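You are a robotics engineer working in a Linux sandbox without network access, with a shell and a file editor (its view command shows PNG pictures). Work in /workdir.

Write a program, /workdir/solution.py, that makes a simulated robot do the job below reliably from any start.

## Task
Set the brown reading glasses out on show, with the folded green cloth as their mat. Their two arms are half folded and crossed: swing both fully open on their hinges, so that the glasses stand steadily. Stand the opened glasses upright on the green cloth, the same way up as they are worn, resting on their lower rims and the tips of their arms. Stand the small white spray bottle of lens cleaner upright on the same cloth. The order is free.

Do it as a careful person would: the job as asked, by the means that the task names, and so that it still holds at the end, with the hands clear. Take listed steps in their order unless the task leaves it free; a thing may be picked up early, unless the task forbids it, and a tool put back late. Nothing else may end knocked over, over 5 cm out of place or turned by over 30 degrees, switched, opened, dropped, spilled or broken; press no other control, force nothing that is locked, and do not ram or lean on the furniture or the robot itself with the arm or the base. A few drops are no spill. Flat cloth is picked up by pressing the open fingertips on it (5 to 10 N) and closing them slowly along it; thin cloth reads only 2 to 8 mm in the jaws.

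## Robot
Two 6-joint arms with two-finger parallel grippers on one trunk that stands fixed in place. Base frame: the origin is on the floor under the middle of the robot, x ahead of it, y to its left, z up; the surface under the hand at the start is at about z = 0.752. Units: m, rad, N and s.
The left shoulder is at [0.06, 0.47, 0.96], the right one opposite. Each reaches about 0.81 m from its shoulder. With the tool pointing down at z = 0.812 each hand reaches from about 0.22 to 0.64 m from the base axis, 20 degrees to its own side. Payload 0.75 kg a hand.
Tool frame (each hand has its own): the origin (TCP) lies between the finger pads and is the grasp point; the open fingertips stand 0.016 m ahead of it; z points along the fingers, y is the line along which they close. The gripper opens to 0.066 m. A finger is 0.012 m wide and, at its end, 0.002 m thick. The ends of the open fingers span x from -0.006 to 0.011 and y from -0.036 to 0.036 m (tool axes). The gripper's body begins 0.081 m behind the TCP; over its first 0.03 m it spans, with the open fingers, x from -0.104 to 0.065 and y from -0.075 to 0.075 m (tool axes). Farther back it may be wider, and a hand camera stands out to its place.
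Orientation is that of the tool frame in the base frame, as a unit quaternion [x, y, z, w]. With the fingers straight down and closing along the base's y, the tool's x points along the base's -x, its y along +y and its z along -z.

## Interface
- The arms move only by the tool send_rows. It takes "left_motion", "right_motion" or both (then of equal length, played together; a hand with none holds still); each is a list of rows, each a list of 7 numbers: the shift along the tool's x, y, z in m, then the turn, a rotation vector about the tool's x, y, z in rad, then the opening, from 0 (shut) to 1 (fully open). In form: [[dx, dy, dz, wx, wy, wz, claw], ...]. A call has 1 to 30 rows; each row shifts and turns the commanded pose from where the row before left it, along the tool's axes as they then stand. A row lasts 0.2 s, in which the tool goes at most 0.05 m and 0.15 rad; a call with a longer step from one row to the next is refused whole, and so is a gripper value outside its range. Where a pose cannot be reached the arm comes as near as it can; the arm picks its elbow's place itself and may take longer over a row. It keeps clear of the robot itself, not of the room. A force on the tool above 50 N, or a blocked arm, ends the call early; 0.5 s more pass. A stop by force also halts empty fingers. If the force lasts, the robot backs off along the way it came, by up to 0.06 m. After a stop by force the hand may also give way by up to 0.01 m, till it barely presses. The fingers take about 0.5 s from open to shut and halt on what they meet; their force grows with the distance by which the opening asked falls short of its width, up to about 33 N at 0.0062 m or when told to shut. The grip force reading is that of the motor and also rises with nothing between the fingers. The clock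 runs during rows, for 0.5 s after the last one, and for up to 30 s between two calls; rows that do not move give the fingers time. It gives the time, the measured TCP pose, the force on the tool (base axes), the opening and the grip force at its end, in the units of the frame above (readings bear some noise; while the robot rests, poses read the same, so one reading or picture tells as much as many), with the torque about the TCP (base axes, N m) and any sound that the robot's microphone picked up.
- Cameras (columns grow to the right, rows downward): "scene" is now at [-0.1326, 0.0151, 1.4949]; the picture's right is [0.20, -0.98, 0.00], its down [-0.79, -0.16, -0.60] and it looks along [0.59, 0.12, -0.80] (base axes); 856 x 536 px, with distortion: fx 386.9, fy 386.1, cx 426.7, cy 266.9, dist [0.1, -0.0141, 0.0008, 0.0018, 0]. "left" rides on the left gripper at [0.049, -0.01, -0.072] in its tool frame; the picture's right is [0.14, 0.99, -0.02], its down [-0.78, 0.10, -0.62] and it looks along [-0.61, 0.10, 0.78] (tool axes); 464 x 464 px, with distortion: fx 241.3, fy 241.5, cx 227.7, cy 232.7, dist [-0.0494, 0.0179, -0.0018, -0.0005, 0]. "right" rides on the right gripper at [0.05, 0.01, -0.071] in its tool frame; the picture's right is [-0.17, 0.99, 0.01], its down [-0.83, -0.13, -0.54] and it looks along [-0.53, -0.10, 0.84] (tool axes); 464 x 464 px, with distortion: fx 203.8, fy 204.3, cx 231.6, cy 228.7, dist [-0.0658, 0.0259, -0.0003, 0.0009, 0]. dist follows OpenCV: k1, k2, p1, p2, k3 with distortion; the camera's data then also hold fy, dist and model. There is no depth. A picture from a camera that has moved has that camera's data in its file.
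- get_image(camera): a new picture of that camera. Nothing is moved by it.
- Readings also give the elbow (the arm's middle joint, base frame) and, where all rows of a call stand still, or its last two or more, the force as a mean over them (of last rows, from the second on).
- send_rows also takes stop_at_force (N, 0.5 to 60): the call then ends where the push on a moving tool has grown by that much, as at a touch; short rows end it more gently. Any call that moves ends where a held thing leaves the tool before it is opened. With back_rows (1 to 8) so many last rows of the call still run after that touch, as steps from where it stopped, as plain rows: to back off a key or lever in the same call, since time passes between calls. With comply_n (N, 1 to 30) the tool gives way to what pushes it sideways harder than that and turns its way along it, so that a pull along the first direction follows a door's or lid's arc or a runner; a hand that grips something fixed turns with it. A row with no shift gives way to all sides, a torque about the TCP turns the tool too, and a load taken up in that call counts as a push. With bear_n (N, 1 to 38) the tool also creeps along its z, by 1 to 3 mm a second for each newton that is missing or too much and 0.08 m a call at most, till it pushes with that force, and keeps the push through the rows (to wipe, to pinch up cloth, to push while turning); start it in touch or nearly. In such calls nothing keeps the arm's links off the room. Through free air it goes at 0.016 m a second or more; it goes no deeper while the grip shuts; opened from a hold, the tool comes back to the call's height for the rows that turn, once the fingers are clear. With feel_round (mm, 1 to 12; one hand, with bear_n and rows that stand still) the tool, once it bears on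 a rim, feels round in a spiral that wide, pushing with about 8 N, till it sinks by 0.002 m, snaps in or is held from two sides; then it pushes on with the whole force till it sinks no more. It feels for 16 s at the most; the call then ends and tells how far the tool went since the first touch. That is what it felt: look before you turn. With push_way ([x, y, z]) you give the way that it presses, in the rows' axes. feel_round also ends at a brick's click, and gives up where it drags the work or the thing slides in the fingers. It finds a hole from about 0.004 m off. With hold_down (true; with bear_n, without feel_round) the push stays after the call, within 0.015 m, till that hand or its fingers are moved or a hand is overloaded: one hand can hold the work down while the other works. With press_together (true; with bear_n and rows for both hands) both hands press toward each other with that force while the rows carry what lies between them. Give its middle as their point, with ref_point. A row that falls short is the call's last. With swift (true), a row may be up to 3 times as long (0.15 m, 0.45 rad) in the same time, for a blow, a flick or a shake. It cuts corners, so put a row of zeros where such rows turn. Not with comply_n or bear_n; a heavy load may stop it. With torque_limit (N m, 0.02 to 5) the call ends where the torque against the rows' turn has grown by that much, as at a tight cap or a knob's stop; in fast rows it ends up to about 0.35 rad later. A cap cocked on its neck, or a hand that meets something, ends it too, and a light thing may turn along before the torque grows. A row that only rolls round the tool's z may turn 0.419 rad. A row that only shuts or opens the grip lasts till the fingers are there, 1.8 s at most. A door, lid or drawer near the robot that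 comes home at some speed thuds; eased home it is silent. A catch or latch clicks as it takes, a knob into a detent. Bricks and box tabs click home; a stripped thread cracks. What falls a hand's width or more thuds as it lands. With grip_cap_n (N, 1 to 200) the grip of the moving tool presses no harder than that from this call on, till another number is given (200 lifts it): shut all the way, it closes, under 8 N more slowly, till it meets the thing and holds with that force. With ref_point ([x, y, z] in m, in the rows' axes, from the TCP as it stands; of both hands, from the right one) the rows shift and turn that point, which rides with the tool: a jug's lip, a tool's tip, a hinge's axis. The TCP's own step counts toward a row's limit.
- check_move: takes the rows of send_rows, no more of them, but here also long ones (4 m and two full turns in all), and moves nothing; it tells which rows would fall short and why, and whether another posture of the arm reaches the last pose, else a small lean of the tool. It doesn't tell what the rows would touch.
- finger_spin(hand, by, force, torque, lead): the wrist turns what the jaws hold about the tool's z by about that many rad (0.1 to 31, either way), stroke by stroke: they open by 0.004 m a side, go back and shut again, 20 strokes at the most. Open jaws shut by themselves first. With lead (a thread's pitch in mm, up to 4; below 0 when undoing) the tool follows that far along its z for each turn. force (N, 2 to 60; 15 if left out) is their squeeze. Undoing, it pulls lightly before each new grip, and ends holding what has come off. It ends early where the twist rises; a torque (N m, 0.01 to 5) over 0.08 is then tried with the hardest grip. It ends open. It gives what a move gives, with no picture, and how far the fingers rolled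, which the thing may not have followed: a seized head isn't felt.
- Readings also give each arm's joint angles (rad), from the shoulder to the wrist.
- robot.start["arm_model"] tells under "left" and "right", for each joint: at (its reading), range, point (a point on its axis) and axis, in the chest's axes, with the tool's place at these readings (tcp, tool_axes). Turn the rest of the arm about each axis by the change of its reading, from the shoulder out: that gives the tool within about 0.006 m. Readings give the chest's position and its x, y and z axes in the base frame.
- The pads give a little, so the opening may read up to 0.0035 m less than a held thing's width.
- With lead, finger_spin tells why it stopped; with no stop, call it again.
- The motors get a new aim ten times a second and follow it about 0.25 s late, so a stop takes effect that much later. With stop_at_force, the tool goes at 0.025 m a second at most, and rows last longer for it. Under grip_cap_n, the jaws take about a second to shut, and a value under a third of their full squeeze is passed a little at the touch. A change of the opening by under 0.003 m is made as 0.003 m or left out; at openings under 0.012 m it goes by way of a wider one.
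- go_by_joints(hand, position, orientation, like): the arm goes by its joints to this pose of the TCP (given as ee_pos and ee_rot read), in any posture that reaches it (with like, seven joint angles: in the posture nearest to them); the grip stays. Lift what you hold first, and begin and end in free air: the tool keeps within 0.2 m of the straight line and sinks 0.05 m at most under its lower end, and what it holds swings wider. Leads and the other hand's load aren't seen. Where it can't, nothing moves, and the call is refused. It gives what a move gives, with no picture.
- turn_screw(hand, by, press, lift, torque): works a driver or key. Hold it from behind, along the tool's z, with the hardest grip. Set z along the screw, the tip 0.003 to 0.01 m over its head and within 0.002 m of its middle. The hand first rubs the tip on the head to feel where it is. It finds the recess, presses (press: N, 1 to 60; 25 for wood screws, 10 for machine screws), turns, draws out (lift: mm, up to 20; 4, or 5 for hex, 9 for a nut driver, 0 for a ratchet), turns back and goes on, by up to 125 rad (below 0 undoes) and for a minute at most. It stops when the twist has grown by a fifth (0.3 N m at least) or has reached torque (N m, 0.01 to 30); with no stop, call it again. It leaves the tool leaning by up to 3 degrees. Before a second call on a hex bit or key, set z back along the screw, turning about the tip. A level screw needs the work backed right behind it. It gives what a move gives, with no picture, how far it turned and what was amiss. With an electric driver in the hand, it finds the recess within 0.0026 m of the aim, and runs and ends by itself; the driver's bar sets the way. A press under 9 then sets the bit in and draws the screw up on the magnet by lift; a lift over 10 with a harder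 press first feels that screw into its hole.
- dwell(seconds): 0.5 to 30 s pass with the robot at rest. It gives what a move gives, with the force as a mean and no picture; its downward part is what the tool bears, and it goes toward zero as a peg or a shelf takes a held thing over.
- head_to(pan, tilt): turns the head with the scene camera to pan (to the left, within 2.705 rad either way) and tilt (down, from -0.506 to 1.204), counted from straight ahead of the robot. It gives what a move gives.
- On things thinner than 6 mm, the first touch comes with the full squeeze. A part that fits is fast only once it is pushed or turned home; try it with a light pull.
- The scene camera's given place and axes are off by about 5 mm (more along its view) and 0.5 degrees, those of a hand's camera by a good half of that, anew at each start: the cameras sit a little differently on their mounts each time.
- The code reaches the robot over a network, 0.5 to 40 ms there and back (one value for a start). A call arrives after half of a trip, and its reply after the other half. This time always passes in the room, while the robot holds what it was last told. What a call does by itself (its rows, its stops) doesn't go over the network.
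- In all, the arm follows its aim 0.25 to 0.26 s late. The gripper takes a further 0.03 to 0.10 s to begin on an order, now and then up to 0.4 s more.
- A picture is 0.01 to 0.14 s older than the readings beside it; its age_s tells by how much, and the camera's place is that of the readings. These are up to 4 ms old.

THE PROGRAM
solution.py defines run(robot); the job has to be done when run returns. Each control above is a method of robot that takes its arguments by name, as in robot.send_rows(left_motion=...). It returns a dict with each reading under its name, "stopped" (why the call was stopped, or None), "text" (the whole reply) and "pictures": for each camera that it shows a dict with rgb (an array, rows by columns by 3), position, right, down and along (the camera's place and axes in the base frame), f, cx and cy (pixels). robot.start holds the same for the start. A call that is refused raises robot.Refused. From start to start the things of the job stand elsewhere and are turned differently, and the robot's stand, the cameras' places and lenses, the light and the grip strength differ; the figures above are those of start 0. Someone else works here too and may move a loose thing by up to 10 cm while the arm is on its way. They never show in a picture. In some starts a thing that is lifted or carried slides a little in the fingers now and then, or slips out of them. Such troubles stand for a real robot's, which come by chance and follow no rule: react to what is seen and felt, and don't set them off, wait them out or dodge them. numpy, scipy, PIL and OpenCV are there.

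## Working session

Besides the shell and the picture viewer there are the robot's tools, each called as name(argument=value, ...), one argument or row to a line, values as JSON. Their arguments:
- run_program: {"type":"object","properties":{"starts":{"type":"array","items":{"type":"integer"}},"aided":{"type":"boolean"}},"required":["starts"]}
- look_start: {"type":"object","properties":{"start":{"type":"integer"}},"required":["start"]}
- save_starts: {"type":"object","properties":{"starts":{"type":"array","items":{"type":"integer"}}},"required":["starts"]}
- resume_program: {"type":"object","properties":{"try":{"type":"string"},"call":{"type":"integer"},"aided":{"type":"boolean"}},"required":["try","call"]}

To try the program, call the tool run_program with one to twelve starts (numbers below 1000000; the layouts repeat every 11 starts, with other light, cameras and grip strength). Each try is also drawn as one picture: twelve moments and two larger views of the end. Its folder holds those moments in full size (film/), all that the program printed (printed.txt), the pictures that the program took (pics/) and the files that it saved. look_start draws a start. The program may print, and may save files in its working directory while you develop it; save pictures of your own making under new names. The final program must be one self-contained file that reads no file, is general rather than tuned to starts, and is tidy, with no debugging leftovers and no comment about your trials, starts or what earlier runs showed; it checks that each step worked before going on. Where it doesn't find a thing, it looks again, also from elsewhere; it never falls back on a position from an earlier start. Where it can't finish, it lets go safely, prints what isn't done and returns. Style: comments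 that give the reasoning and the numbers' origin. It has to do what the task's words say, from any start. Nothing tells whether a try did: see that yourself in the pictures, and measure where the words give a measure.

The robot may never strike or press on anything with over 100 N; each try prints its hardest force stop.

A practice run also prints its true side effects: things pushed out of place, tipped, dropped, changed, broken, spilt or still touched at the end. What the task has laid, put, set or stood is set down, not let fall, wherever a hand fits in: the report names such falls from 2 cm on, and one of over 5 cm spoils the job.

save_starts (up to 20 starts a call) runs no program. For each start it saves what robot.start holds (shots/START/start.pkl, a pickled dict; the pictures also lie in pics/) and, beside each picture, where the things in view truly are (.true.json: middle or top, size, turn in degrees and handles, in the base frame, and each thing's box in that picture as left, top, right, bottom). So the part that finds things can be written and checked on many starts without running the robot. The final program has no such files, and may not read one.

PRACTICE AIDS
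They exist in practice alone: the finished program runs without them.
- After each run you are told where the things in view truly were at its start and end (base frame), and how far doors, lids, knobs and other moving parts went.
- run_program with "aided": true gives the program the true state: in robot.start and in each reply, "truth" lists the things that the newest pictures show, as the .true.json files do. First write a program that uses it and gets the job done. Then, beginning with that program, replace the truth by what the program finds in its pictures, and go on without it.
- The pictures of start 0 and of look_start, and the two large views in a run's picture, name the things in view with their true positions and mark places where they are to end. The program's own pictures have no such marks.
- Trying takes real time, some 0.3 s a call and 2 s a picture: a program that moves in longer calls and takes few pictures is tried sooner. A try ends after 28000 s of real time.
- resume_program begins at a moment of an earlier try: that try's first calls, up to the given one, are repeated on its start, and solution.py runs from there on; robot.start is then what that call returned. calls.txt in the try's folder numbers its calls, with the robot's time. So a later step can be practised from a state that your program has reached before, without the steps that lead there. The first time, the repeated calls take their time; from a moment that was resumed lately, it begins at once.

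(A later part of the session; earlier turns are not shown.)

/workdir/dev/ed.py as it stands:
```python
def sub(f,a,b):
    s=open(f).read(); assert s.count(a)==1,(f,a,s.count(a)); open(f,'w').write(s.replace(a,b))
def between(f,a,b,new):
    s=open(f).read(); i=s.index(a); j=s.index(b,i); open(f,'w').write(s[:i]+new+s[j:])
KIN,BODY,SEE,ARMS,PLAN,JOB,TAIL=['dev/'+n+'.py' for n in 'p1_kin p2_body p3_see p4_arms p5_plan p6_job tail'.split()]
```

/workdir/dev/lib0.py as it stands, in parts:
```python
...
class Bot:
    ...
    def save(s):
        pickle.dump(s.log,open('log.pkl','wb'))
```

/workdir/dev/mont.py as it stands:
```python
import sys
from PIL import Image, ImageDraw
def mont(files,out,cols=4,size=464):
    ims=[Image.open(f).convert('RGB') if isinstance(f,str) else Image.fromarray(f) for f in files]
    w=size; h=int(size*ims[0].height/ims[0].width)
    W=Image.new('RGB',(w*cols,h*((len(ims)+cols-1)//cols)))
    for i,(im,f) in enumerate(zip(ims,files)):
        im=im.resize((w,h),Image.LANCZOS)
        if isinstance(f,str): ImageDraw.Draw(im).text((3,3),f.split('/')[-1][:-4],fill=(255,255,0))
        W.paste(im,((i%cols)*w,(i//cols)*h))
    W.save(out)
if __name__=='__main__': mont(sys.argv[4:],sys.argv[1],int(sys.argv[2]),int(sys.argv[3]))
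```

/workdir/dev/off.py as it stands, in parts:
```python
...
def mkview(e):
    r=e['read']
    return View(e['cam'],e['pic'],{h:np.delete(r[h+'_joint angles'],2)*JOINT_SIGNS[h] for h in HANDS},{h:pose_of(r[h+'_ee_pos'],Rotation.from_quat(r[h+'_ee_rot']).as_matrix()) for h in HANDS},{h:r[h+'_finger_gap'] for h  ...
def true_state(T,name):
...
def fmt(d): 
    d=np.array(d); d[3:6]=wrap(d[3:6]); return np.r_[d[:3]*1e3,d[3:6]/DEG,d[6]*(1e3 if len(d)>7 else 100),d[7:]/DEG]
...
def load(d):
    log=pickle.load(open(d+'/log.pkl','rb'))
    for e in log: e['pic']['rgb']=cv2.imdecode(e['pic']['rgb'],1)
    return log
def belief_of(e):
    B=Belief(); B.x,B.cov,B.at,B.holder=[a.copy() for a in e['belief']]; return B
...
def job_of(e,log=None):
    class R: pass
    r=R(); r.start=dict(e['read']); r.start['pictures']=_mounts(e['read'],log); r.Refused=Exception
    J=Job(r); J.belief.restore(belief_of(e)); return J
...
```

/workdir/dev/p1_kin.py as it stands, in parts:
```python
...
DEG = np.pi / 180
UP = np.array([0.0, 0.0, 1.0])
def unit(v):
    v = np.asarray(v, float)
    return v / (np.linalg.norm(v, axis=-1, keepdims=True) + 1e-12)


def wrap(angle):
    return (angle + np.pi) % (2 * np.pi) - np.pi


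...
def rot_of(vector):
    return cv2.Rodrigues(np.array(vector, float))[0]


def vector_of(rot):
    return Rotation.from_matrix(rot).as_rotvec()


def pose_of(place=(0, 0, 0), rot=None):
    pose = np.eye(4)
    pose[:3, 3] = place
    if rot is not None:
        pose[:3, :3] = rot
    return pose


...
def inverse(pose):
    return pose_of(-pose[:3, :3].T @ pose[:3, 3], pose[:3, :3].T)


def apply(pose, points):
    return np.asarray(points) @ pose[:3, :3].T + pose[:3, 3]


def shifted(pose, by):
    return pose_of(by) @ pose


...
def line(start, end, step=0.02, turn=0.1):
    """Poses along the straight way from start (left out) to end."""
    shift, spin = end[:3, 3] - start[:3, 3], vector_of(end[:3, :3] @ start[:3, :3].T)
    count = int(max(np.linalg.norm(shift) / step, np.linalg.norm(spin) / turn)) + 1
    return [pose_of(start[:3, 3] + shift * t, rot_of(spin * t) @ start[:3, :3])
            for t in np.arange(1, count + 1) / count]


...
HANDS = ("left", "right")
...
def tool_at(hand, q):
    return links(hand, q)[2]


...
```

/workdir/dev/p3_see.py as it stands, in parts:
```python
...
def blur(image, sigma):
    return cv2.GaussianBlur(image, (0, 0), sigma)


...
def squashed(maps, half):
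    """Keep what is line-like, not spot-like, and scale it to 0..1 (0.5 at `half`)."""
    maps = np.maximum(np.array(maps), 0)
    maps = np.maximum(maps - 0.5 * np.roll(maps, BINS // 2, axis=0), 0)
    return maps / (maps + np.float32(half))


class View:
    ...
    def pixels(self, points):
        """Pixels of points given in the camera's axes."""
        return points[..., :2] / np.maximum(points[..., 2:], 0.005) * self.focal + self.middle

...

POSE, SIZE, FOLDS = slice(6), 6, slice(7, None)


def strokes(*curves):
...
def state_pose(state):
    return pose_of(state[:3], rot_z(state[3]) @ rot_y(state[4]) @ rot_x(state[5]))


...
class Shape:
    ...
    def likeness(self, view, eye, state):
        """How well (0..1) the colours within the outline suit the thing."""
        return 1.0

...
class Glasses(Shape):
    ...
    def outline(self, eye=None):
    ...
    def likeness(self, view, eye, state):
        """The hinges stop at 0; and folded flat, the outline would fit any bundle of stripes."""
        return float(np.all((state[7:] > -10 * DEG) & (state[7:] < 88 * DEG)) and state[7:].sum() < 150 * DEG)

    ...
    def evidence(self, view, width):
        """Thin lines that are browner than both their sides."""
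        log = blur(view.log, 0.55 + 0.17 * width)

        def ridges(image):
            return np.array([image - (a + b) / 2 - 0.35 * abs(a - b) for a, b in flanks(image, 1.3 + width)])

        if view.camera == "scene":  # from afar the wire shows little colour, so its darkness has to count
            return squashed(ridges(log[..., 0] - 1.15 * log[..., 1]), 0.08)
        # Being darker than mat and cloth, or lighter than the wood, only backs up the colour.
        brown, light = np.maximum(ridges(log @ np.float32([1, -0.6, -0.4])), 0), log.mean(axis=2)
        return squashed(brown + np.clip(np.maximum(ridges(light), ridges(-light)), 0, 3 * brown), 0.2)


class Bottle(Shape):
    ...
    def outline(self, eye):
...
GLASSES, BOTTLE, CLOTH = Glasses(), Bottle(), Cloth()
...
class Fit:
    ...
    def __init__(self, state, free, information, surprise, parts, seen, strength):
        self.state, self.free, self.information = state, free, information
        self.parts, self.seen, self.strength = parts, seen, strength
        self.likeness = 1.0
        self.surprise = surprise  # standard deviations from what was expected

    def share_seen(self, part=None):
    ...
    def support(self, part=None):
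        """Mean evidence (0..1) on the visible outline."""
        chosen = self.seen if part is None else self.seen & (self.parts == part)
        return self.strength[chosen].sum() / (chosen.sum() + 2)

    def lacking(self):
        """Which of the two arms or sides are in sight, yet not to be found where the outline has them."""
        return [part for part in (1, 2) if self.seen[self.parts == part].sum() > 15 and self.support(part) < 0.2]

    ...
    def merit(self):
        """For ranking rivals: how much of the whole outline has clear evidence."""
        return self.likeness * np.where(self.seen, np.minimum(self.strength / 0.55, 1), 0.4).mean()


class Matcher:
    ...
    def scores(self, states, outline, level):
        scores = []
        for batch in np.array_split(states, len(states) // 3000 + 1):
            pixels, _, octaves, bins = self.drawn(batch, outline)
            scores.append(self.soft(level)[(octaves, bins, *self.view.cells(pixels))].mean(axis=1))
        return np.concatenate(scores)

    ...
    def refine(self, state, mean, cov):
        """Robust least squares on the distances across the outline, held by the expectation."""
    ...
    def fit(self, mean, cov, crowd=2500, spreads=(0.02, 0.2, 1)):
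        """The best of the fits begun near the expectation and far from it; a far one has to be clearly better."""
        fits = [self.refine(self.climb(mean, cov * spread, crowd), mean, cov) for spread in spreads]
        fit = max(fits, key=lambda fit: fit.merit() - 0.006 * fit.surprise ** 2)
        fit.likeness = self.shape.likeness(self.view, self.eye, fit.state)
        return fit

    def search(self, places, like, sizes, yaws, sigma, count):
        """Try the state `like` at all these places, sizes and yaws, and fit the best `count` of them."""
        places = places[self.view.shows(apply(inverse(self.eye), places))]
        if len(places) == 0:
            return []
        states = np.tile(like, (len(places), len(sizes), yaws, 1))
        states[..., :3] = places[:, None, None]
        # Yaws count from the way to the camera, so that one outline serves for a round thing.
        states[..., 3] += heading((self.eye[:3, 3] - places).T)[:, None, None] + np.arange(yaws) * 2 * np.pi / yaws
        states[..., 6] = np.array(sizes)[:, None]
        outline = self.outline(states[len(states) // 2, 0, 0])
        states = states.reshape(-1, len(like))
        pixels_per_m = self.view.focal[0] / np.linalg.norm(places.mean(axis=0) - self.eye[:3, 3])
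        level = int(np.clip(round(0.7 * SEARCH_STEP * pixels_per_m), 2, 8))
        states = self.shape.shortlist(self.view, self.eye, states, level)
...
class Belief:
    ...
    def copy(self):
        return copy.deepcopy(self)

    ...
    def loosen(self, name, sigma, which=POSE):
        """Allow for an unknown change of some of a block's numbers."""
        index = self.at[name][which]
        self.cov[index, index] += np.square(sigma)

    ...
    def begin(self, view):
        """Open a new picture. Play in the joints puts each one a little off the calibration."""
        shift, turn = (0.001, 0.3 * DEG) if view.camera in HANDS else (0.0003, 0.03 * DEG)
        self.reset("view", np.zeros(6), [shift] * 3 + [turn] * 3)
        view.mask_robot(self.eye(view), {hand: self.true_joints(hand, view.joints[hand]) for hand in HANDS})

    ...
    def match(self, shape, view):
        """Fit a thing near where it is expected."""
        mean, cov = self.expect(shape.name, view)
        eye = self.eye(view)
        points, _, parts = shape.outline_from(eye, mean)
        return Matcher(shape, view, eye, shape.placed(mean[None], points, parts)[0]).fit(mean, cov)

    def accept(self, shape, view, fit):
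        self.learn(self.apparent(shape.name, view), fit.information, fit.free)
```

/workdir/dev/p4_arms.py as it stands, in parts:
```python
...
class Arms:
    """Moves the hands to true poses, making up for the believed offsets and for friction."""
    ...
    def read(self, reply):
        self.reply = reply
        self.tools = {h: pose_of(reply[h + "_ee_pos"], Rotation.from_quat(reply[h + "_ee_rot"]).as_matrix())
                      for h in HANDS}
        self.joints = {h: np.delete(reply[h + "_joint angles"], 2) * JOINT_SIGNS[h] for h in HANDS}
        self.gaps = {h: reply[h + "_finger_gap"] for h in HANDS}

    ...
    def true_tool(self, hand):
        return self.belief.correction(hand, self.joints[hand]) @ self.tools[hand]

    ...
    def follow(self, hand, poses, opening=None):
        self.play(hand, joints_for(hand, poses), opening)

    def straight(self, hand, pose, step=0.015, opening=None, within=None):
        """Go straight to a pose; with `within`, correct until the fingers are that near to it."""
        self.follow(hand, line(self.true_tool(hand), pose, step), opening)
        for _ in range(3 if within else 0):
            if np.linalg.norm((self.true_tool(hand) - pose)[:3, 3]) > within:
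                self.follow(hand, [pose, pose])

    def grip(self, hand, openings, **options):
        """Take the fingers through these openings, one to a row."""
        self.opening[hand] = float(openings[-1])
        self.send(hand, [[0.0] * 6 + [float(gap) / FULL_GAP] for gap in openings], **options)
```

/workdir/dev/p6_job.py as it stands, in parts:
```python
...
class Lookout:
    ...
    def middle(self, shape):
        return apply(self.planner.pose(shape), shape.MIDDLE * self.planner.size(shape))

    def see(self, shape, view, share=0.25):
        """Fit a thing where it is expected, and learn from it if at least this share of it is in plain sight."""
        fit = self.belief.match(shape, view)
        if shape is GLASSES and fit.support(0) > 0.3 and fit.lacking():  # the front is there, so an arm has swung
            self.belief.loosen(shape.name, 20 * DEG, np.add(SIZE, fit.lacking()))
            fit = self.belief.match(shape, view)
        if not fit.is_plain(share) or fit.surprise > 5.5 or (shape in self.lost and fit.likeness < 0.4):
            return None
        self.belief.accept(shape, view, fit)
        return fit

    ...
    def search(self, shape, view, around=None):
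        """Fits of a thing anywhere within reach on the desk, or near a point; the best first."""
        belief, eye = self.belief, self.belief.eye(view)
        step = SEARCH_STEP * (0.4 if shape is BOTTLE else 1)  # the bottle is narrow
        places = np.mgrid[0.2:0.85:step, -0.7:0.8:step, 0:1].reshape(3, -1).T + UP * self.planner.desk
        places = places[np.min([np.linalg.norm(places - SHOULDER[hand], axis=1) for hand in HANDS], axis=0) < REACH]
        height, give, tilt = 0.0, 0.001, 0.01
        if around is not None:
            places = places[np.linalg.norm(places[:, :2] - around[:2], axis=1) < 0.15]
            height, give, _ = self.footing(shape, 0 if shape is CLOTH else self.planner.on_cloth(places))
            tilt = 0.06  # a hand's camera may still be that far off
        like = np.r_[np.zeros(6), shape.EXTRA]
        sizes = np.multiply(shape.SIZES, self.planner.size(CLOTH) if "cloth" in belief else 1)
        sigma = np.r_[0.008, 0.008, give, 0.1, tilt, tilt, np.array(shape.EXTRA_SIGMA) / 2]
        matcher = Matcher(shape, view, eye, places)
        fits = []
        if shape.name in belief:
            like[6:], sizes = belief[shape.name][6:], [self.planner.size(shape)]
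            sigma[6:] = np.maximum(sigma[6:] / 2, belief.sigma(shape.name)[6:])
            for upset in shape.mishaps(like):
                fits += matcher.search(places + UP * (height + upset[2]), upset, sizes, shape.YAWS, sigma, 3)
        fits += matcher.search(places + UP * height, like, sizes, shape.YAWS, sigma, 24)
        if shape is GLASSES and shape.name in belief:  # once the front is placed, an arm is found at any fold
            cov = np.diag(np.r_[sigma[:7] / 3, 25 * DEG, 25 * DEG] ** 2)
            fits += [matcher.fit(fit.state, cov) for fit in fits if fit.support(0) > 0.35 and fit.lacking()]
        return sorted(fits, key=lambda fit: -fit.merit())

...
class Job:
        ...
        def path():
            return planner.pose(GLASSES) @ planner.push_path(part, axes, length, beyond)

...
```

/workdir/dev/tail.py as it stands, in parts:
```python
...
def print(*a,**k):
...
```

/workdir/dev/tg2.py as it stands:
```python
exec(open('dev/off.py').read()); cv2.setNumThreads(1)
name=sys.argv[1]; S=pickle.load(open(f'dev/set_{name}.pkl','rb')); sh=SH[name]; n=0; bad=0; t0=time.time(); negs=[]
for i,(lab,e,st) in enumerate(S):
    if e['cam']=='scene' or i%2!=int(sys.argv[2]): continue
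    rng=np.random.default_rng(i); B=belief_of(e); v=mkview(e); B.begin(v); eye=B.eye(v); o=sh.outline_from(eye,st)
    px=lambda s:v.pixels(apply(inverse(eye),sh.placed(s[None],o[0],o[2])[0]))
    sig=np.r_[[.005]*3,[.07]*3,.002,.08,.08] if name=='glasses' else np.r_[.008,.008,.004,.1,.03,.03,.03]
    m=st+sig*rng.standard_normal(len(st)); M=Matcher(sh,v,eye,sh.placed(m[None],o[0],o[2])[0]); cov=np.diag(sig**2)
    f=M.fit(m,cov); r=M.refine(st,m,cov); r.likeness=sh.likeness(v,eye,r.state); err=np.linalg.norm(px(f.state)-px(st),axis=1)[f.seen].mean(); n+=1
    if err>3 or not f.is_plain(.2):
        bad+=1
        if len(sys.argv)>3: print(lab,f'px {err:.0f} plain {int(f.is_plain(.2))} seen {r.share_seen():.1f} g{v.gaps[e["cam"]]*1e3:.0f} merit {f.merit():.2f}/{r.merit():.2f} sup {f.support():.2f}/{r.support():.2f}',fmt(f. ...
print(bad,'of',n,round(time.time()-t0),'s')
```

View /workdir/v/a.png

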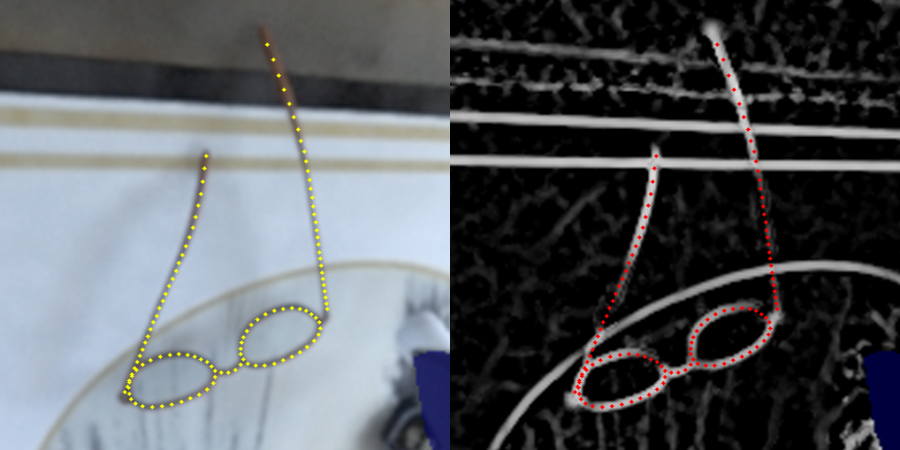

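```bash
cd /workdir && export OMP_NUM_THREADS=1; (python dev/tg2.py glasses 0 | tail -3 > /tmp/a0.txt & python dev/tg2.py glasses 1 | tail -3 > /tmp/a1.txt; wait); cat /tmp/a0.txt /tmp/a1.txt | cut -c1-250; python - <<'E'
exec(open('dev/ed.py').read())
between(JOB,'''        if shape is GLASSES and fit.support(0) > 0.3 and fit.lacking():''','''        if not fit.is_plain''','')
between(JOB,'''        if shape is GLASSES and shape.name in belief:  # once''','''        return sorted(fits''','')
sub(SEE,'''        fit = max(fits, key=lambda fit: fit.merit() - 0.006 * fit.surprise ** 2)
        fit.likeness = self.shape.likeness(self.view, self.eye, fit.state)
        return fit
''','''        fit = max(fits, key=lambda fit: fit.merit() - 0.006 * fit.surprise ** 2)
        if self.shape is GLASSES and fit.support(0) > 0.33 and fit.lacking():
            fit = self.with_swung_arms(fit, mean, cov.copy())
        fit.likeness = self.shape.likeness(self.view, self.eye, fit.state)
        return fit

    def with_swung_arms(self, fit, mean, cov):
        """Where the glasses' front is found without an arm, seek that arm at every fold."""
        state, folds = fit.state, [SIZE + part for part in fit.lacking()]
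        for fold in folds:
            states = np.tile(state, (86, 1))
            states[:, fold] = np.arange(86) * DEG
            state = states[self.scores(states, self.outline(state), 1).argmax()]
        cov[folds, folds] += ANY_FOLD ** 2
        swung = self.refine(state, mean, cov)
        swung.jumped = folds
        return swung if swung.merit() > fit.merit() + 0.05 and not swung.lacking() else fit
''')
sub(SEE,'''        self.likeness = 1.0
''','''        self.likeness = 1.0
        self.jumped = []  # the folds that were found far from where they were expected
''')
sub(SEE,'''POSE, SIZE, FOLDS = slice(6), 6, slice(7, None)
''','''POSE, SIZE, FOLDS = slice(6), 6, slice(7, None)
ANY_FOLD = 40 * DEG  # half the hinges' range
''')
sub(SEE,'''    def accept(self, shape, view, fit):
''','''    def accept(self, shape, view, fit):
        self.loosen(shape.name, ANY_FOLD, fit.jumped)
''')
sub(SEE,'''        # Being darker than mat and cloth, or lighter than the wood, only backs up the colour.
        brown, light = np.maximum(ridges(log @ np.float32([1, -0.6, -0.4])), 0), log.mean(axis=2)
        return squashed(brown + np.clip(np.maximum(ridges(light), ridges(-light)), 0, 3 * brown), 0.2)''','''        # Being darker than mat and cloth, or lighter than the wood, mainly backs up the colour.
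        # It earns a little by itself on the light mat, where a sheen can leave the thin arms grey.
        brown, light = np.maximum(ridges(log @ np.float32([1, -0.6, -0.4])), 0), log.mean(axis=2)
        most = 3 * brown + np.float32(0.08) * (blur(view.white, 5) > view.bright - 0.5)
        return squashed(brown + np.clip(np.maximum(ridges(light), ridges(-light)), 0, most), 0.2)''')
E
(python dev/tg2.py glasses 0 | tail -3 > /tmp/a0.txt & python dev/tg2.py glasses 1 | tail -3 > /tmp/a1.txt; wait); cat /tmp/a0.txt /tmp/a1.txt | cut -c1-250; python - <<'E'
exec(open('/workdir/dev/off.py').read()); np.set_printoptions(precision=2)
log=load('runs/022_start110')
for n in (43,45,52,55,57):
    e=[x for x in log if x['n']==n][0]; J=job_of(e,log); v=mkview(e); J.belief.begin(v); t0=time.time()
    f=J.lookout.search(GLASSES,v,J.lookout.middle(GLASSES) if n==52 else None)[0] if n in(52,55) else J.belief.match(GLASSES,v)
    print(n,round(time.time()-t0,1),round(f.merit(),2),fmt(f.state).round(),np.array([f.support(p) for p in range(3)]),f.jumped,round(f.surprise,1))
E
```

```text
12 of 107 33 s
13 of 103 32 s
10 of 107 34 s
12 of 103 33 s
43 0.3 0.67 [479. -64. 797. 108.  -0.   4. 121.   2.  42.] [0.46 0.45 0.44] [7] 1.3
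45 0.3 0.66 [475. -59. 794. 109.  -2.   3. 121.   0.  42.] [0.36 0.41 0.51] [7] 1.3
52 2.5 0.79 [486. -66. 755. 103.   1.   1. 122.   2.  41.] [0.47 0.38 0.51] [7] 1.7
55 8.8 0.8 [486. -67. 756. 105.   0.   0. 120.  -0.  42.] [0.52 0.36 0.36] [7] 1.1
57 0.2 0.85 [487. -69. 755. 104.  -0.  -0. 121.   1.  42.] [0.56 0.42 0.55] [7] 1.5
```

```bash
cd /workdir && sed -n '104,108p' runs/022_start105/calls.txt | cut -c1-220; ls runs/022_start105; ls dev/*.py | tr '\n' ' '; python - <<'E'
exec(open('/workdir/dev/off.py').read())
L=pickle.load(open('runs/022_start105/lead.pkl','rb'))
for n,h,c,q in L:
    if 100<=n<=108: print(n,h,(c-q)*1e3,(tool_at(h,c)-tool_at(h,q))[:3,3]*1e3,tool_at(h,q)[:3,3]*1e3)
e=[x for x in load('runs/022_start105') if x['n']==99][0]; print(e['truth']['spray bottle']); print({k:v for k,v in e['truth']['folded cleaning cloth'].items() if k!='corners'})
E
```

```text
104 213.6 s send_rows
105 217.5 s send_rows
106 218.3 s send_rows
107 219.6 s send_rows
108 222.3 s send_rows
calls.txt
film
film.png
lead.pkl
log.pkl
moves.txt
pics
printed.txt
solution.py
trace.txt
dev/ba.py dev/col.py dev/collect.py dev/ed.py dev/ev.py dev/ev2.py dev/exp_cloth.py dev/exp_stereo.py dev/folds.py dev/kin0.py dev/lib0.py dev/mkset.py dev/mont.py dev/off.py dev/old_p5.py dev/ov.py dev/p1_kin.py dev/p2_body.py dev/p3_see.py dev/p4_arms.py dev/p5_plan.py dev/p6_job.py dev/refit.py dev/shape.py dev/show.py dev/sim.py dev/t.py dev/t1.py dev/t10.py dev/t11.py dev/t12.py dev/t13.py dev/t14.py dev/t15.py dev/t16.py dev/t17.py dev/t18.py dev/t19.py dev/t2.py dev/t20.py dev/t3.py dev/t4.py dev/t5.py dev/t6.py dev/t7.py dev/t8.py dev/t9.py dev/tail.py dev/tg.py dev/tg2.py dev/tr.py dev/var.py 100 left [ -4.6 -17.8 -11.1  15.5  -5.2  -8. ] [3.2 1.6 6.9] [389.4 508.  897.8]
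101 left [  1.   14.2   5.2   2.3 -10.1   2.3] [-2.9  0.5 -6.6] [388.4 505.8 879.8]
102 left [  5.8 -21.9   7.9   2.   -7.6   2. ] [-1.5  2.6  3.9] [389.8 509.2 882.2]
103 left [  2.  -17.9  10.6  -2.7  -3.9   7.9] [-2.1  0.1  2.6] [389.4 509.6 883.5]
104 left [-0.2  7.4  9.7  1.3 -7.7  4.6] [-3.9 -0.8 -5.4] [388.1 507.3 877.1]
105 left [ -1.8 -23.2  -5.6   9.3  -5.6  -6.1] [2.8 2.1 7.3] [388.3 510.7 867.2]
106 left [ -2.2  12.4  -2.1  -1.7 -11.7   4.2] [-0.1  1.2 -4.3] [388.7 507.8 864.5]
107 left [ -4.6   7.6  -0.9  -0.8 -15.4  -2.1] [-0.1  1.  -3.5] [388.7 508.  863.7]
108 left [ -4.6   7.6  -0.9  -0.8 -15.4  -2.1] [-0.1  1.  -3.5] [388.7 508.  863.7]
{'name': 'spray bottle', 'centre': [0.38, 0.499, 0.884], 'size': [0.034, 0.034, 0.089], 'yaw': -78.0, 'tilt': 2, 'foot_top_z': [0.839, 0.93]}
{'name': 'folded cleaning cloth', 'centre': [0.394, 0.513, 0.806], 'top_z': 0.818}
```

```bash
cd /workdir && cat > dev/exp1.py <<'E'
import numpy as np, cv2
def run(robot):
    ims=[]
    def st(tag):
        r=robot.get_image(camera='right'); T={t['name']:t for t in r['truth']}; b=T.get('spray bottle',{}); c=T.get('spray cap',{})
        print(tag,b.get('centre'),b.get('tilt'),b.get('foot_top_z'),c.get('centre'))
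        ims.append(cv2.resize(robot.get_image(camera='left')['pictures']['left']['rgb'],(320,320)))
    st('start')
    robot.send_rows(left_motion=[[0]*7]*4,grip_cap_n=1.5); st('soft')
    for g in (.0366,.0446,.0626):
        robot.send_rows(left_motion=[[0]*6+[g/.066]]); st(g)
    for _ in range(3):
        robot.send_rows(left_motion=[[0,0,-.015,0,0,0,.95]]*2); st('back')
    cv2.imwrite('m.png',np.vstack([np.hstack(ims[:4]),np.hstack(ims[4:])])[...,::-1])
E
cp dev/exp1.py solution.py
```

```text
(no output)
```

resume_program(
  try="022_start105",
  call=106,
  aided=true,
)

```text
start 105: the program ran to its end; ended at 226 s after 23 calls; force stops 0; side effects: spray tipped; picture: runs/023_start105/film.png
truly, at the start (base frame, m): reading glasses left temple middle [0.588, 0.387, 0.82], turned to 34.3 degrees (shut 84.0, open 0.0); reading glasses right temple middle [0.62, 0.38, 0.82], turned to 40.0 degrees (shut 88.0, open 0.0); reading glasses middle [0.635, 0.45, 0.821], turned 158.0 degrees; folded cleaning cloth middle [0.394, 0.513, 0.807]; spray bottle middle [0.634, 0.621, 0.842], turned -101.0 degrees; cleaner start button middle [0.569, -0.021, 0.886], slid to -0.0 (shut 0.0, open 0.002); cleaner lid middle [0.633, 0.046, 0.896], turned to -0.0 degrees (shut 0.0, open 98.0); ultrasonic cleaner middle [0.621, 0.045, 0.842], turned -88.0 degrees; refill bottle middle [0.573, -0.198, 0.854], turned -104.0 degrees; spray cap middle [0.634, 0.621, 0.903], turned -101.0 degrees; spray pump middle [0.634, 0.621, 0.851], turned -101.0 degrees; lens brush middle [0.655, 0.324, 0.805], turned -44.0 degrees
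truly, at the end (base frame, m): reading glasses left temple middle [0.34, 0.561, 0.835], turned to 0.0 degrees (shut 84.0, open 0.0); reading glasses right temple middle [0.401, 0.439, 0.835], turned to -0.0 degrees (shut 88.0, open 0.0); reading glasses middle [0.453, 0.542, 0.837], turned 117.0 degrees; folded cleaning cloth middle [0.394, 0.513, 0.806]; spray bottle middle [0.262, 0.413, 0.813], turned -125.0 degrees; spray pump middle [0.255, 0.418, 0.813], turned -125.0 degrees; spray cap middle [0.212, 0.448, 0.813], turned -125.0 degrees; lens brush middle [0.655, 0.324, 0.805], turned -44.0 degrees; cleaner start button middle [0.569, -0.021, 0.886], slid to -0.0 (shut 0.0, open 0.002); cleaner lid middle [0.633, 0.046, 0.896], turned to -0.0 degrees (shut 0.0, open 98.0); ultrasonic cleaner middle [0.621, 0.045, 0.842], turned -88.0 degrees
truly, parts that move: reading glasses left temple turns from 84 (shut) to 0 (open) degrees: 34.3 at the start, -0 to 34.3 on the way, 0 at the end; reading glasses right temple turns from 88 (shut) to 0 (open) degrees: 40 at the start, -0 to 40.2 on the way, -0 at the end; cleaner start button slides from 0 (shut) to 2 (open) mm: -0 at the start, -0 to -0 on the way, -0 at the end; cleaner lid turns from 0 (shut) to 98 (open) degrees: -0 at the start, -0 to -0 on the way, -0 at the end; thumb stick turns from 0 (shut) to 20 (open) degrees: 0 at the start, 0 to 0 on the way, 0 at the end; blue glasses case lid turns from 0 (shut) to 100 (open) degrees: 100 at the start, 100 to 100 on the way, 100 at the end; black glasses case lid turns from 0 (shut) to 90 (open) degrees: 90 at the start, 90 to 90 on the way, 90 at the end; spray button slides from 0 (shut) to 4 (open) mm: -0 at the start, -0 to -0 on the way, -0 at the end
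start [0.379, 0.498, 0.852] 0 [0.807, 0.896] [0.379, 0.498, 0.912]
soft [0.379, 0.498, 0.851] 0 [0.807, 0.896] [0.379, 0.498, 0.912]
0.0366 [0.368, 0.503, 0.853] 15 [0.804, 0.902] [0.353, 0.507, 0.911]
0.0446 [0.368, 0.503, 0.853] 15 [0.804, 0.902] [0.353, 0.507, 0.911]
0.0626 [0.368, 0.503, 0.853] 15 [0.804, 0.902] [0.353, 0.507, 0.911]
back [0.309, 0.507, 0.834] 111 [0.799, 0.869] [0.256, 0.525, 0.812]
back [0.262, 0.413, 0.813] 90 [0.792, 0.834] [0.212, 0.448, 0.813]
back [0.262, 0.413, 0.813] 90 [0.792, 0.834] [0.212, 0.448, 0.813]
```

```bash
cd /workdir && cat > dev/t21.py <<'E'
exec(open('dev/off.py').read())
acc=[];pts=[]; g=np.mgrid[-.09:.09:.0004,-.09:.09:.0004]; P=np.c_[g[1].ravel(),-g[0].ravel(),np.full(g[0].size,.0135)]; N=g.shape[1]
for d in sorted(glob.glob('runs/*/log.pkl')):
    d=os.path.dirname(d); log=pickle.load(open(d+'/log.pkl','rb')); mine=[]
    for e in log:
        for name,st,eye in e.get('fits',[])[-1:]:
            if name=='cloth' and e['cam']!='scene' and len(mine)<1 and len(e['fits'])>4:
                e['pic']['rgb']=cv2.imdecode(e['pic']['rgb'],1); v=mkview(e); px=v.pixels(apply(inverse(eye)@state_pose(st),P*st[6])).astype('float32').reshape(N,N,2)
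                im=cv2.remap(v.log[...,1],px,None,cv2.INTER_LINEAR); mine.append(im-np.median(im))
    acc+=mine
    try:
        T=log[-1]['truth']; B=belief_of(log[-1]); c=true_state(T,'cloth'); c[3]+=np.pi*(np.cos(c[3]-B['cloth'][3])<0); b=T['spray bottle']
        if '105' in d and '022' in d: b=dict(centre=[.379,.498,.85],tilt=90,foot_top_z=[.807])
        p=apply(inverse(state_pose(c)),b['centre'])/c[6]
        if abs(p[:2]).max()<.07: pts.append((*p[:2],b['tilt'])); print(d[5:],(p[:2]*1e3).round(),b['tilt'],round((b['foot_top_z'][0]-c[2])*1e3),round(wrap(c[3]-B['cloth'][3])/DEG),end=' | ')
    except Exception as x: pass
def show(a,k): return np.dstack([np.clip(128+k*(a-blur(np.clip(a,-.15,.15),40)),0,255).astype('uint8')]*3)
m=show(np.median(acc,0).astype('float32'),1500)
for x,y,t in pts: cv2.circle(m,(int((x+.09)/.0004),int((.09-y)/.0004)),4,(0,255,0) if t<3 else (255,200,0) if t<20 else (255,0,0),-1)
mont([m,show(acc[-1],1000),show(acc[-3],1000)],'v/a.png',3,450)
E
python dev/t21.py
```

```text
Traceback (most recent call last):
  File "/workdir/dev/t21.py", line 6, in <module>
    for name,st,eye in e.get('fits',[])[-1:]:
                       ^^^^^
AttributeError: 'list' object has no attribute 'get'
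```

View /workdir/v/a.png

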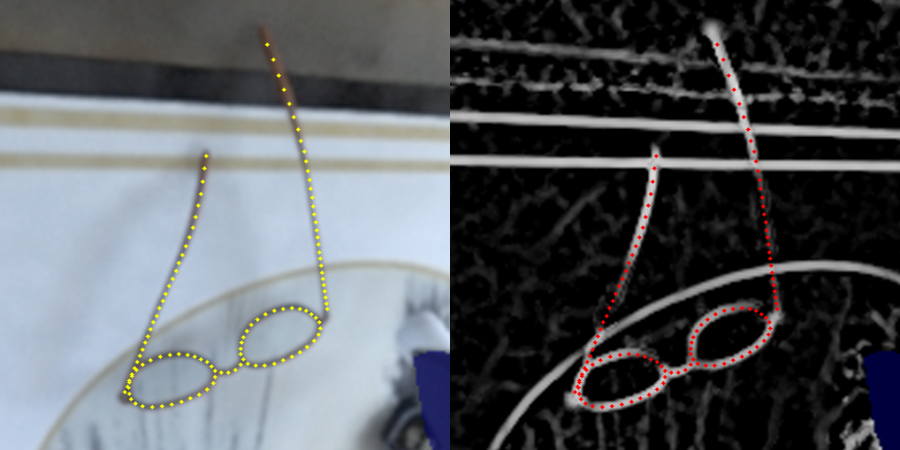

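```bash
cd /workdir && sed -i "s#glob.glob('runs/\*/log.pkl')#glob.glob('runs/0[12]*/log.pkl')#; s#    for e in log:#    for e in (log if isinstance(log[0],dict) else []):#" dev/t21.py && python dev/t21.py
```

```text
010_start9 [-2. 22.] 7 33 0 | 011_start0 [-2. -2.] 1 39 0 | 011_start4 [1. 2.] 2 41 -1 | 012_start4 [-14.   8.] 26 10 0 | 012_start9 [-36. -11.] 90 11 0 | 014_start0 [ 2. -0.] 1 42 0 | 014_start4 [-0.  3.] 2 37 0 | 014_start9 [-0.  4.] 1 40 0 | 015_start0 [-1. -2.] 1 44 0 | 015_start4 [-1.  5.] 3 38 0 | 015_start9 [1. 3.] 1 41 0 | 016_start0 [ 0. -2.] 1 41 0 | 016_start4 [-0.  5.] 2 40 -1 | 016_start9 [-1.  0.] 1 37 -1 | 017_start1 [ 1. 15.] 1 14 0 | 017_start10 [ 3. -3.] 2 13 0 | 017_start2 [-22.   9.] 2 12 0 | 017_start5 [-17.  12.] 2 13 -1 | 017_start7 [ 0. -1.] 1 13 0 | 017_start8 [-10.  10.] 2 13 1 | 018_start101 [0. 1.] 2 12 0 | 018_start102 [-18.   9.] 2 13 -1 | 018_start107 [-20.  13.] 7 11 0 | 018_start108 [ 5. 12.] 2 13 0 | 021_start103 [-25.  -2.] 2 12 1 | 021_start7 [-16.  12.] 1 13 -2 | 022_start100 [-26.  16.] 1 14 0 | 022_start104 [-29. -10.] 5 12 -1 | 022_start105 [-19.  -7.] 90 12 0 | 022_start109 [0. 3.] 3 11 -1 | 022_start110 [-13.   9.] 0 14 0 | 022_start17 [-12.   7.] 0 14 0 | 
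```

View /workdir/v/a.png

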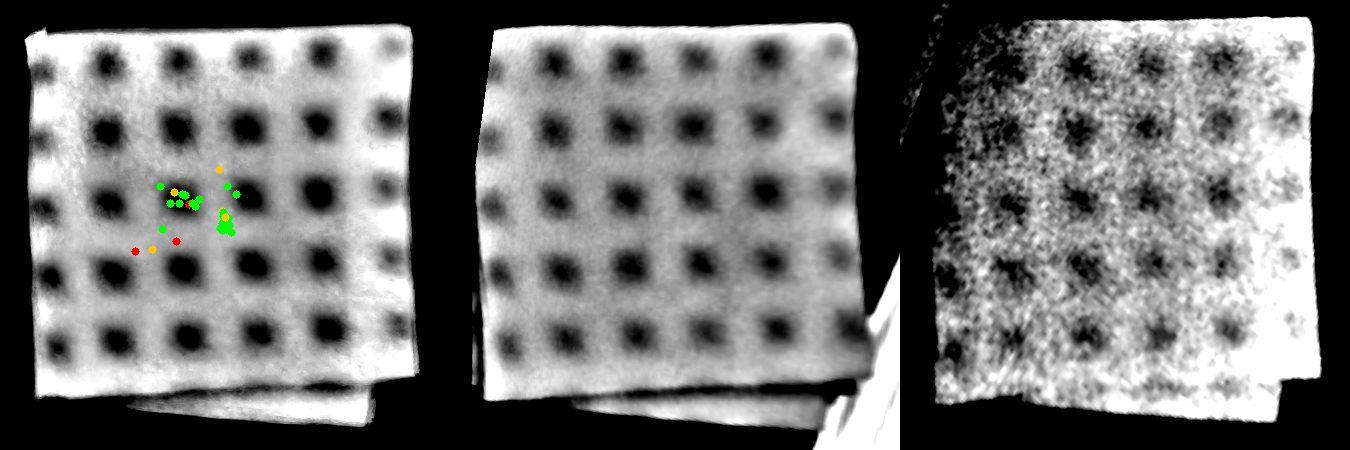

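resume_program(
  try="022_start105",
  call=105,
  aided=true,
)

```text
start 105: the program ran to its end; ended at 226 s after 23 calls; force stops 0; side effects: none; picture: runs/024_start105/film.png
truly, at the start (base frame, m): reading glasses left temple middle [0.588, 0.387, 0.82], turned to 34.3 degrees (shut 84.0, open 0.0); reading glasses right temple middle [0.62, 0.38, 0.82], turned to 40.0 degrees (shut 88.0, open 0.0); reading glasses middle [0.635, 0.45, 0.821], turned 158.0 degrees; folded cleaning cloth middle [0.394, 0.513, 0.807]; spray bottle middle [0.634, 0.621, 0.842], turned -101.0 degrees; cleaner start button middle [0.569, -0.021, 0.886], slid to -0.0 (shut 0.0, open 0.002); cleaner lid middle [0.633, 0.046, 0.896], turned to -0.0 degrees (shut 0.0, open 98.0); ultrasonic cleaner middle [0.621, 0.045, 0.842], turned -88.0 degrees; refill bottle middle [0.573, -0.198, 0.854], turned -104.0 degrees; spray cap middle [0.634, 0.621, 0.903], turned -101.0 degrees; spray pump middle [0.634, 0.621, 0.851], turned -101.0 degrees; lens brush middle [0.655, 0.324, 0.805], turned -44.0 degrees
truly, at the end (base frame, m): reading glasses left temple middle [0.34, 0.561, 0.835], turned to 0.0 degrees (shut 84.0, open 0.0); reading glasses right temple middle [0.401, 0.439, 0.835], turned to -0.0 degrees (shut 88.0, open 0.0); reading glasses middle [0.453, 0.542, 0.837], turned 117.0 degrees; folded cleaning cloth middle [0.394, 0.513, 0.806]; spray bottle middle [0.376, 0.501, 0.853], turned -78.0 degrees; spray button middle [0.373, 0.503, 0.917], slid to -0.0 (shut 0.0, open 0.004); spray cap middle [0.373, 0.503, 0.914], turned -78.0 degrees; spray pump middle [0.376, 0.502, 0.861], turned -78.0 degrees; lens brush middle [0.655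, 0.324, 0.805], turned -44.0 degrees; cleaner start button middle [0.569, -0.021, 0.886], slid to -0.0 (shut 0.0, open 0.002); cleaner lid middle [0.633, 0.046, 0.896], turned to -0.0 degrees (shut 0.0, open 98.0); ultrasonic cleaner middle [0.621, 0.045, 0.842], turned -88.0 degrees
truly, parts that move: reading glasses left temple turns from 84 (shut) to 0 (open) degrees: 34.3 at the start, -0 to 34.3 on the way, 0 at the end; reading glasses right temple turns from 88 (shut) to 0 (open) degrees: 40 at the start, -0 to 40.2 on the way, -0 at the end; cleaner start button slides from 0 (shut) to 2 (open) mm: -0 at the start, -0 to -0 on the way, -0 at the end; cleaner lid turns from 0 (shut) to 98 (open) degrees: -0 at the start, -0 to -0 on the way, -0 at the end; thumb stick turns from 0 (shut) to 20 (open) degrees: 0 at the start, 0 to 0 on the way, 0 at the end; blue glasses case lid turns from 0 (shut) to 100 (open) degrees: 100 at the start, 100 to 100 on the way, 100 at the end; black glasses case lid turns from 0 (shut) to 90 (open) degrees: 90 at the start, 90 to 90 on the way, 90 at the end; spray button slides from 0 (shut) to 4 (open) mm: -0 at the start, -0 to -0 on the way, -0 at the end
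start [0.379, 0.5, 0.855] 1 [0.81, 0.9] [0.378, 0.5, 0.915]
soft [0.379, 0.501, 0.856] 1 [0.811, 0.901] [0.379, 0.501, 0.916]
0.0366 [0.376, 0.501, 0.853] 4 [0.807, 0.899] [0.373, 0.503, 0.914]
0.0446 [0.376, 0.501, 0.853] 4 [0.807, 0.899] [0.373, 0.503, 0.914]
0.0626 [0.376, 0.501, 0.853] 4 [0.807, 0.899] [0.373, 0.503, 0.914]
back [0.376, 0.501, 0.853] 4 [0.807, 0.899] [0.373, 0.503, 0.914]
back [0.376, 0.501, 0.853] 4 [0.807, 0.899] [0.373, 0.503, 0.914]
back [0.376, 0.501, 0.853] 4 [0.807, 0.899] [0.373, 0.503, 0.914]
```

```bash
cd /workdir && cat > dev/exp2.py <<'E'
def run(robot):
    st=dict(robot.start); st['pictures']={h:robot.get_image(camera=h)['pictures'][h] for h in HANDS}; robot.start=st
    A=Arms(robot); A.belief.x[A.belief.at['left']]=CAL; h='left'; C=state_pose(CL); R0=A.true_tool(h)[:3,:3]
    def see():
        T={t['name']:t for t in robot.get_image(camera='right')['truth']}; b=T['spray bottle']; c=T.get('spray cap') or T['spray button']
        ax=unit(np.array(c['centre'])-b['centre']); return np.array(b['centre'])-ax*.0445,ax,b['tilt']
    def stand(p,press):
        f,ax,t=see(); tool=A.true_tool(h); R=rot_of(np.cross(ax,UP)) if t>1 else np.eye(3)
        tool=pose_of(p+R@(tool[:3,3]-f),R@tool[:3,:3]); A.straight(h,shifted(tool,UP*.03)); A.straight(h,shifted(tool,UP*.013),.008,within=.0015)
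        if press:
            pr,tool=shifted(tool,-UP*press),shifted(tool,-UP*BED)
            A.follow(h,line(A.true_tool(h),pr,.004)+[pr]*6+line(pr,tool,.003))
        A.straight(h,tool,.004,within=.0015)
    out=[]
    for x,y in SPOTS:
        stand(apply(C,np.array([x/1e3,y/1e3,.0135])*CL[6]),PRESS)
        robot.send_rows(left_motion=[[0]*7]*4,grip_cap_n=1.5); f0,_,t0=see()
        robot.send_rows(left_motion=[[1e-4,0,0,0,0,0,.0366/.066],[-1e-4,0,0,0,0,0,0.],[0]*7,[0]*7],grip_cap_n=15); f,ax,t=see()
        p=apply(inverse(C),f0)/CL[6]*1e3; out.append([*p,t0,t,*(ax@C[:3,:3])[:2]/DEG,(f[2]-f0[2])*1e3]); np.save('out.npy',out)
        if t>45: break
        A.straight(h,shifted(A.true_tool(h),UP*.035))
        if t>8 or np.linalg.norm(vector_of(A.true_tool(h)[:3,:3]@R0.T))>.14:
            stand(np.array([.36,.37,.7955]),0); A.grip(h,[.04,.06]); f,ax,t=see()
            if t>5: break
            A.straight(h,pose_of(f+[.0045,.004,.053],R0),within=.002); A.grip(h,[.04,0,0,0,0],grip_cap_n=15); A.straight(h,shifted(A.true_tool(h),UP*.075)); A.straight(h,pose_of([.39,.51,.93],R0))
E
python - <<'E'
exec(open('/workdir/dev/off.py').read())
log=load('runs/022_start105'); e=[x for x in log if x['n']==99][0]; B=belief_of(e); c=B['cloth']; c[:3]-=[.0047,.0047,.0007]; c[4:6]=0
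S=sorted(((x,y) for x in range(-21,22,7) for y in range(-21,22,7)),key=lambda p:np.hypot(*p))
open('dev/exp2_head.py','w').write(f"\nCAL=np.array({B['left'].tolist()}); CL=np.array({c.tolist()}); SPOTS={S}; PRESS=.0145; BED=.0025\n")
E
cat dev/p1_kin.py dev/p2_body.py dev/p3_see.py dev/p4_arms.py dev/exp2_head.py dev/exp2.py > solution.py
```

```text
(no output)
```

resume_program(
  try="022_start105",
  call=99,
  aided=true,
)

```text
start 105: the program ran to its end; ended at 229 s after 16 calls; force stops 0; side effects: spray tipped; picture: runs/025_start105/film.png
truly, at the start (base frame, m): reading glasses left temple middle [0.588, 0.387, 0.82], turned to 34.3 degrees (shut 84.0, open 0.0); reading glasses right temple middle [0.62, 0.38, 0.82], turned to 40.0 degrees (shut 88.0, open 0.0); reading glasses middle [0.635, 0.45, 0.821], turned 158.0 degrees; folded cleaning cloth middle [0.394, 0.513, 0.807]; spray bottle middle [0.634, 0.621, 0.842], turned -101.0 degrees; cleaner start button middle [0.569, -0.021, 0.886], slid to -0.0 (shut 0.0, open 0.002); cleaner lid middle [0.633, 0.046, 0.896], turned to -0.0 degrees (shut 0.0, open 98.0); ultrasonic cleaner middle [0.621, 0.045, 0.842], turned -88.0 degrees; refill bottle middle [0.573, -0.198, 0.854], turned -104.0 degrees; spray cap middle [0.634, 0.621, 0.903], turned -101.0 degrees; spray pump middle [0.634, 0.621, 0.851], turned -101.0 degrees; lens brush middle [0.655, 0.324, 0.805], turned -44.0 degrees
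truly, at the end (base frame, m): reading glasses left temple middle [0.339, 0.573, 0.834], turned to -0.0 degrees (shut 84.0, open 0.0); reading glasses right temple middle [0.386, 0.445, 0.834], turned to 0.0 degrees (shut 88.0, open 0.0); reading glasses middle [0.449, 0.541, 0.836], turned 110.0 degrees; folded cleaning cloth middle [0.394, 0.513, 0.806]; spray bottle middle [0.267, 0.434, 0.813], turned -135.0 degrees; spray pump middle [0.262, 0.44, 0.813], turned -135.0 degrees; spray cap middle [0.225, 0.477, 0.813], turned -135.0 degrees; spray button middle [0.222, 0.479, 0.813], slid to -0.0 (shut 0.0, open 0.004); lens brush middle [0.655, 0.324, 0.805], turned -44.0 degrees; blue glasses case middle [0.736, 0.721, 0.809], turned -96.0 degrees; cleaner start button middle [0.569, -0.021, 0.886], slid to -0.0 (shut 0.0, open 0.002); grey sunglasses middle [0.743, 0.719, 0.816], turned -97.0 degrees; cleaner lid middle [0.633, 0.046, 0.896], turned to -0.0 degrees (shut 0.0, open 98.0); ultrasonic cleaner middle [0.621, 0.045, 0.842], turned -88.0 degrees; game controller middle [0.768, 0.315, 0.824], turned -118.0 degrees; blue glasses case lid middle [0.792, 0.715, 0.849], turned to 100.0 degrees (shut 0.0, open 100.0)
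truly, parts that move: reading glasses left temple turns from 84 (shut) to 0 (open) degrees: 34.3 at the start, -0 to 34.3 on the way, -0 at the end; reading glasses right temple turns from 88 (shut) to 0 (open) degrees: 40 at the start, -0 to 40.2 on the way, 0 at the end; cleaner start button slides from 0 (shut) to 2 (open) mm: -0 at the start, -0 to -0 on the way, -0 at the end; cleaner lid turns from 0 (shut) to 98 (open) degrees: -0 at the start, -0 to -0 on the way, -0 at the end; thumb stick turns from 0 (shut) to 20 (open) degrees: 0 at the start, 0 to 0 on the way, 0 at the end; blue glasses case lid turns from 0 (shut) to 100 (open) degrees: 100 at the start, 100 to 100 on the way, 100 at the end; black glasses case lid turns from 0 (shut) to 90 (open) degrees: 90 at the start, 90 to 90 on the way, 90 at the end; spray button slides from 0 (shut) to 4 (open) mm: -0 at the start, -0 to -0 on the way, -0 at the end
```

```bash
cd /workdir && python -c "
import numpy as np,glob
o=np.load(sorted(glob.glob('runs/*/out.npy'))[-1])
print(' | '.join('%d,%d z%d t%d>%d (%d,%d) dz%d'%tuple(np.round(r)) for r in o))"
```

```text
-125,-53 z16 t90>90 (-18,55) dz0
```

```bash
cd /workdir && sed -i "s/=CAL; h='left';/=CAL; h='left'; A.opening[h]=0.;/" dev/exp2.py && cat dev/p1_kin.py dev/p2_body.py dev/p3_see.py dev/p4_arms.py dev/exp2_head.py dev/exp2.py > solution.py; cat > dev/o.py <<'E'
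import numpy as np,glob
o=np.load(sorted(glob.glob('runs/*/out.npy'))[-1])
print(' | '.join('%d,%d z%d t%d>%d (%d,%d) dz%d'%tuple(np.round(r)) for r in o))
E
```

```text
(no output)
```

resume_program(
  try="022_start105",
  call=99,
  aided=true,
)

```text
start 105: the program crashed; ended at 653 s after 387 calls; force stops 1, the hardest at 65 N; side effects: the hand isn't clear of spray; picture: runs/026_start105/film.png
truly, at the start (base frame, m): reading glasses left temple middle [0.588, 0.387, 0.82], turned to 34.3 degrees (shut 84.0, open 0.0); reading glasses right temple middle [0.62, 0.38, 0.82], turned to 40.0 degrees (shut 88.0, open 0.0); reading glasses middle [0.635, 0.45, 0.821], turned 158.0 degrees; folded cleaning cloth middle [0.394, 0.513, 0.807]; spray bottle middle [0.634, 0.621, 0.842], turned -101.0 degrees; cleaner start button middle [0.569, -0.021, 0.886], slid to -0.0 (shut 0.0, open 0.002); cleaner lid middle [0.633, 0.046, 0.896], turned to -0.0 degrees (shut 0.0, open 98.0); ultrasonic cleaner middle [0.621, 0.045, 0.842], turned -88.0 degrees; refill bottle middle [0.573, -0.198, 0.854], turned -104.0 degrees; spray cap middle [0.634, 0.621, 0.903], turned -101.0 degrees; spray pump middle [0.634, 0.621, 0.851], turned -101.0 degrees; lens brush middle [0.655, 0.324, 0.805], turned -44.0 degrees
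truly, at the end (base frame, m): reading glasses left temple middle [0.343, 0.555, 0.824], turned to 0.0 degrees (shut 84.0, open 0.0); reading glasses right temple middle [0.393, 0.429, 0.826], turned to 0.0 degrees (shut 88.0, open 0.0); reading glasses middle [0.453, 0.526, 0.835], turned 112.0 degrees; folded cleaning cloth middle [0.396, 0.513, 0.805]; spray bottle middle [0.36, 0.371, 0.841], turned -90.0 degrees; spray pump middle [0.36, 0.371, 0.849], turned -90.0 degrees; spray cap middle [0.36, 0.371, 0.901], turned -90.0 degrees; spray button middle [0.36, 0.371, 0.904], slid to -0.0 (shut 0.0, open 0.004); lens brush middle [0.655, 0.324, 0.805], turned -44.0 degrees; ultrasonic cleaner middle [0.621, 0.045, 0.842], turned -88.0 degrees; cleaner lid middle [0.633, 0.046, 0.896], turned to -0.0 degrees (shut 0.0, open 98.0); game controller middle [0.768, 0.315, 0.824], turned -118.0 degrees; cleaner start button middle [0.569, -0.021, 0.886], slid to -0.0 (shut 0.0, open 0.002)
truly, parts that move: reading glasses left temple turns from 84 (shut) to 0 (open) degrees: 34.3 at the start, 0 to 34.3 on the way, 0 at the end; reading glasses right temple turns from 88 (shut) to 0 (open) degrees: 40 at the start, 0 to 40 on the way, 0 at the end; cleaner start button slides from 0 (shut) to 2 (open) mm: -0 at the start, -0 to -0 on the way, -0 at the end; cleaner lid turns from 0 (shut) to 98 (open) degrees: -0 at the start, -0 to -0 on the way, -0 at the end; spray button slides from 0 (shut) to 4 (open) mm: -0 at the start, -0 to -0 on the way, -0 at the end; blue glasses case lid turns from 0 (shut) to 100 (open) degrees: 100 at the start, 100 to 100 on the way, 100 at the end
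Traceback (most recent call last):
  File "solution.py", line 1006, in run
    stand(np.array([.36,.37,.7955]),0); A.grip(h,[.04,.06]); f,ax,t=see()
                                        ~~~~~~^^^^^^^^^^^^^
  File "solution.py", line 980, in grip
    self.send(hand, [[0.0] * 6 + [float(gap) / FULL_GAP] for gap in openings], **options)
    ~~~~~~~~~^^^^^^^^^^^^^^^^^^^^^^^^^^^^^^^^^^^^^^^^^^^^^^^^^^^^^^^^^^^^^^^^^^^^^^^^^^^^
  File "solution.py", line 940, in send
    raise Setback(f"the {hand} hand was stopped: {self.reply['stopped']}")
<run_path>.Setback: the left hand was stopped: stopped in row 1 (left hand): the force on the tool passed its limit at 65 N (the readings are from after the stop); the commanded pose is now the measured one
```

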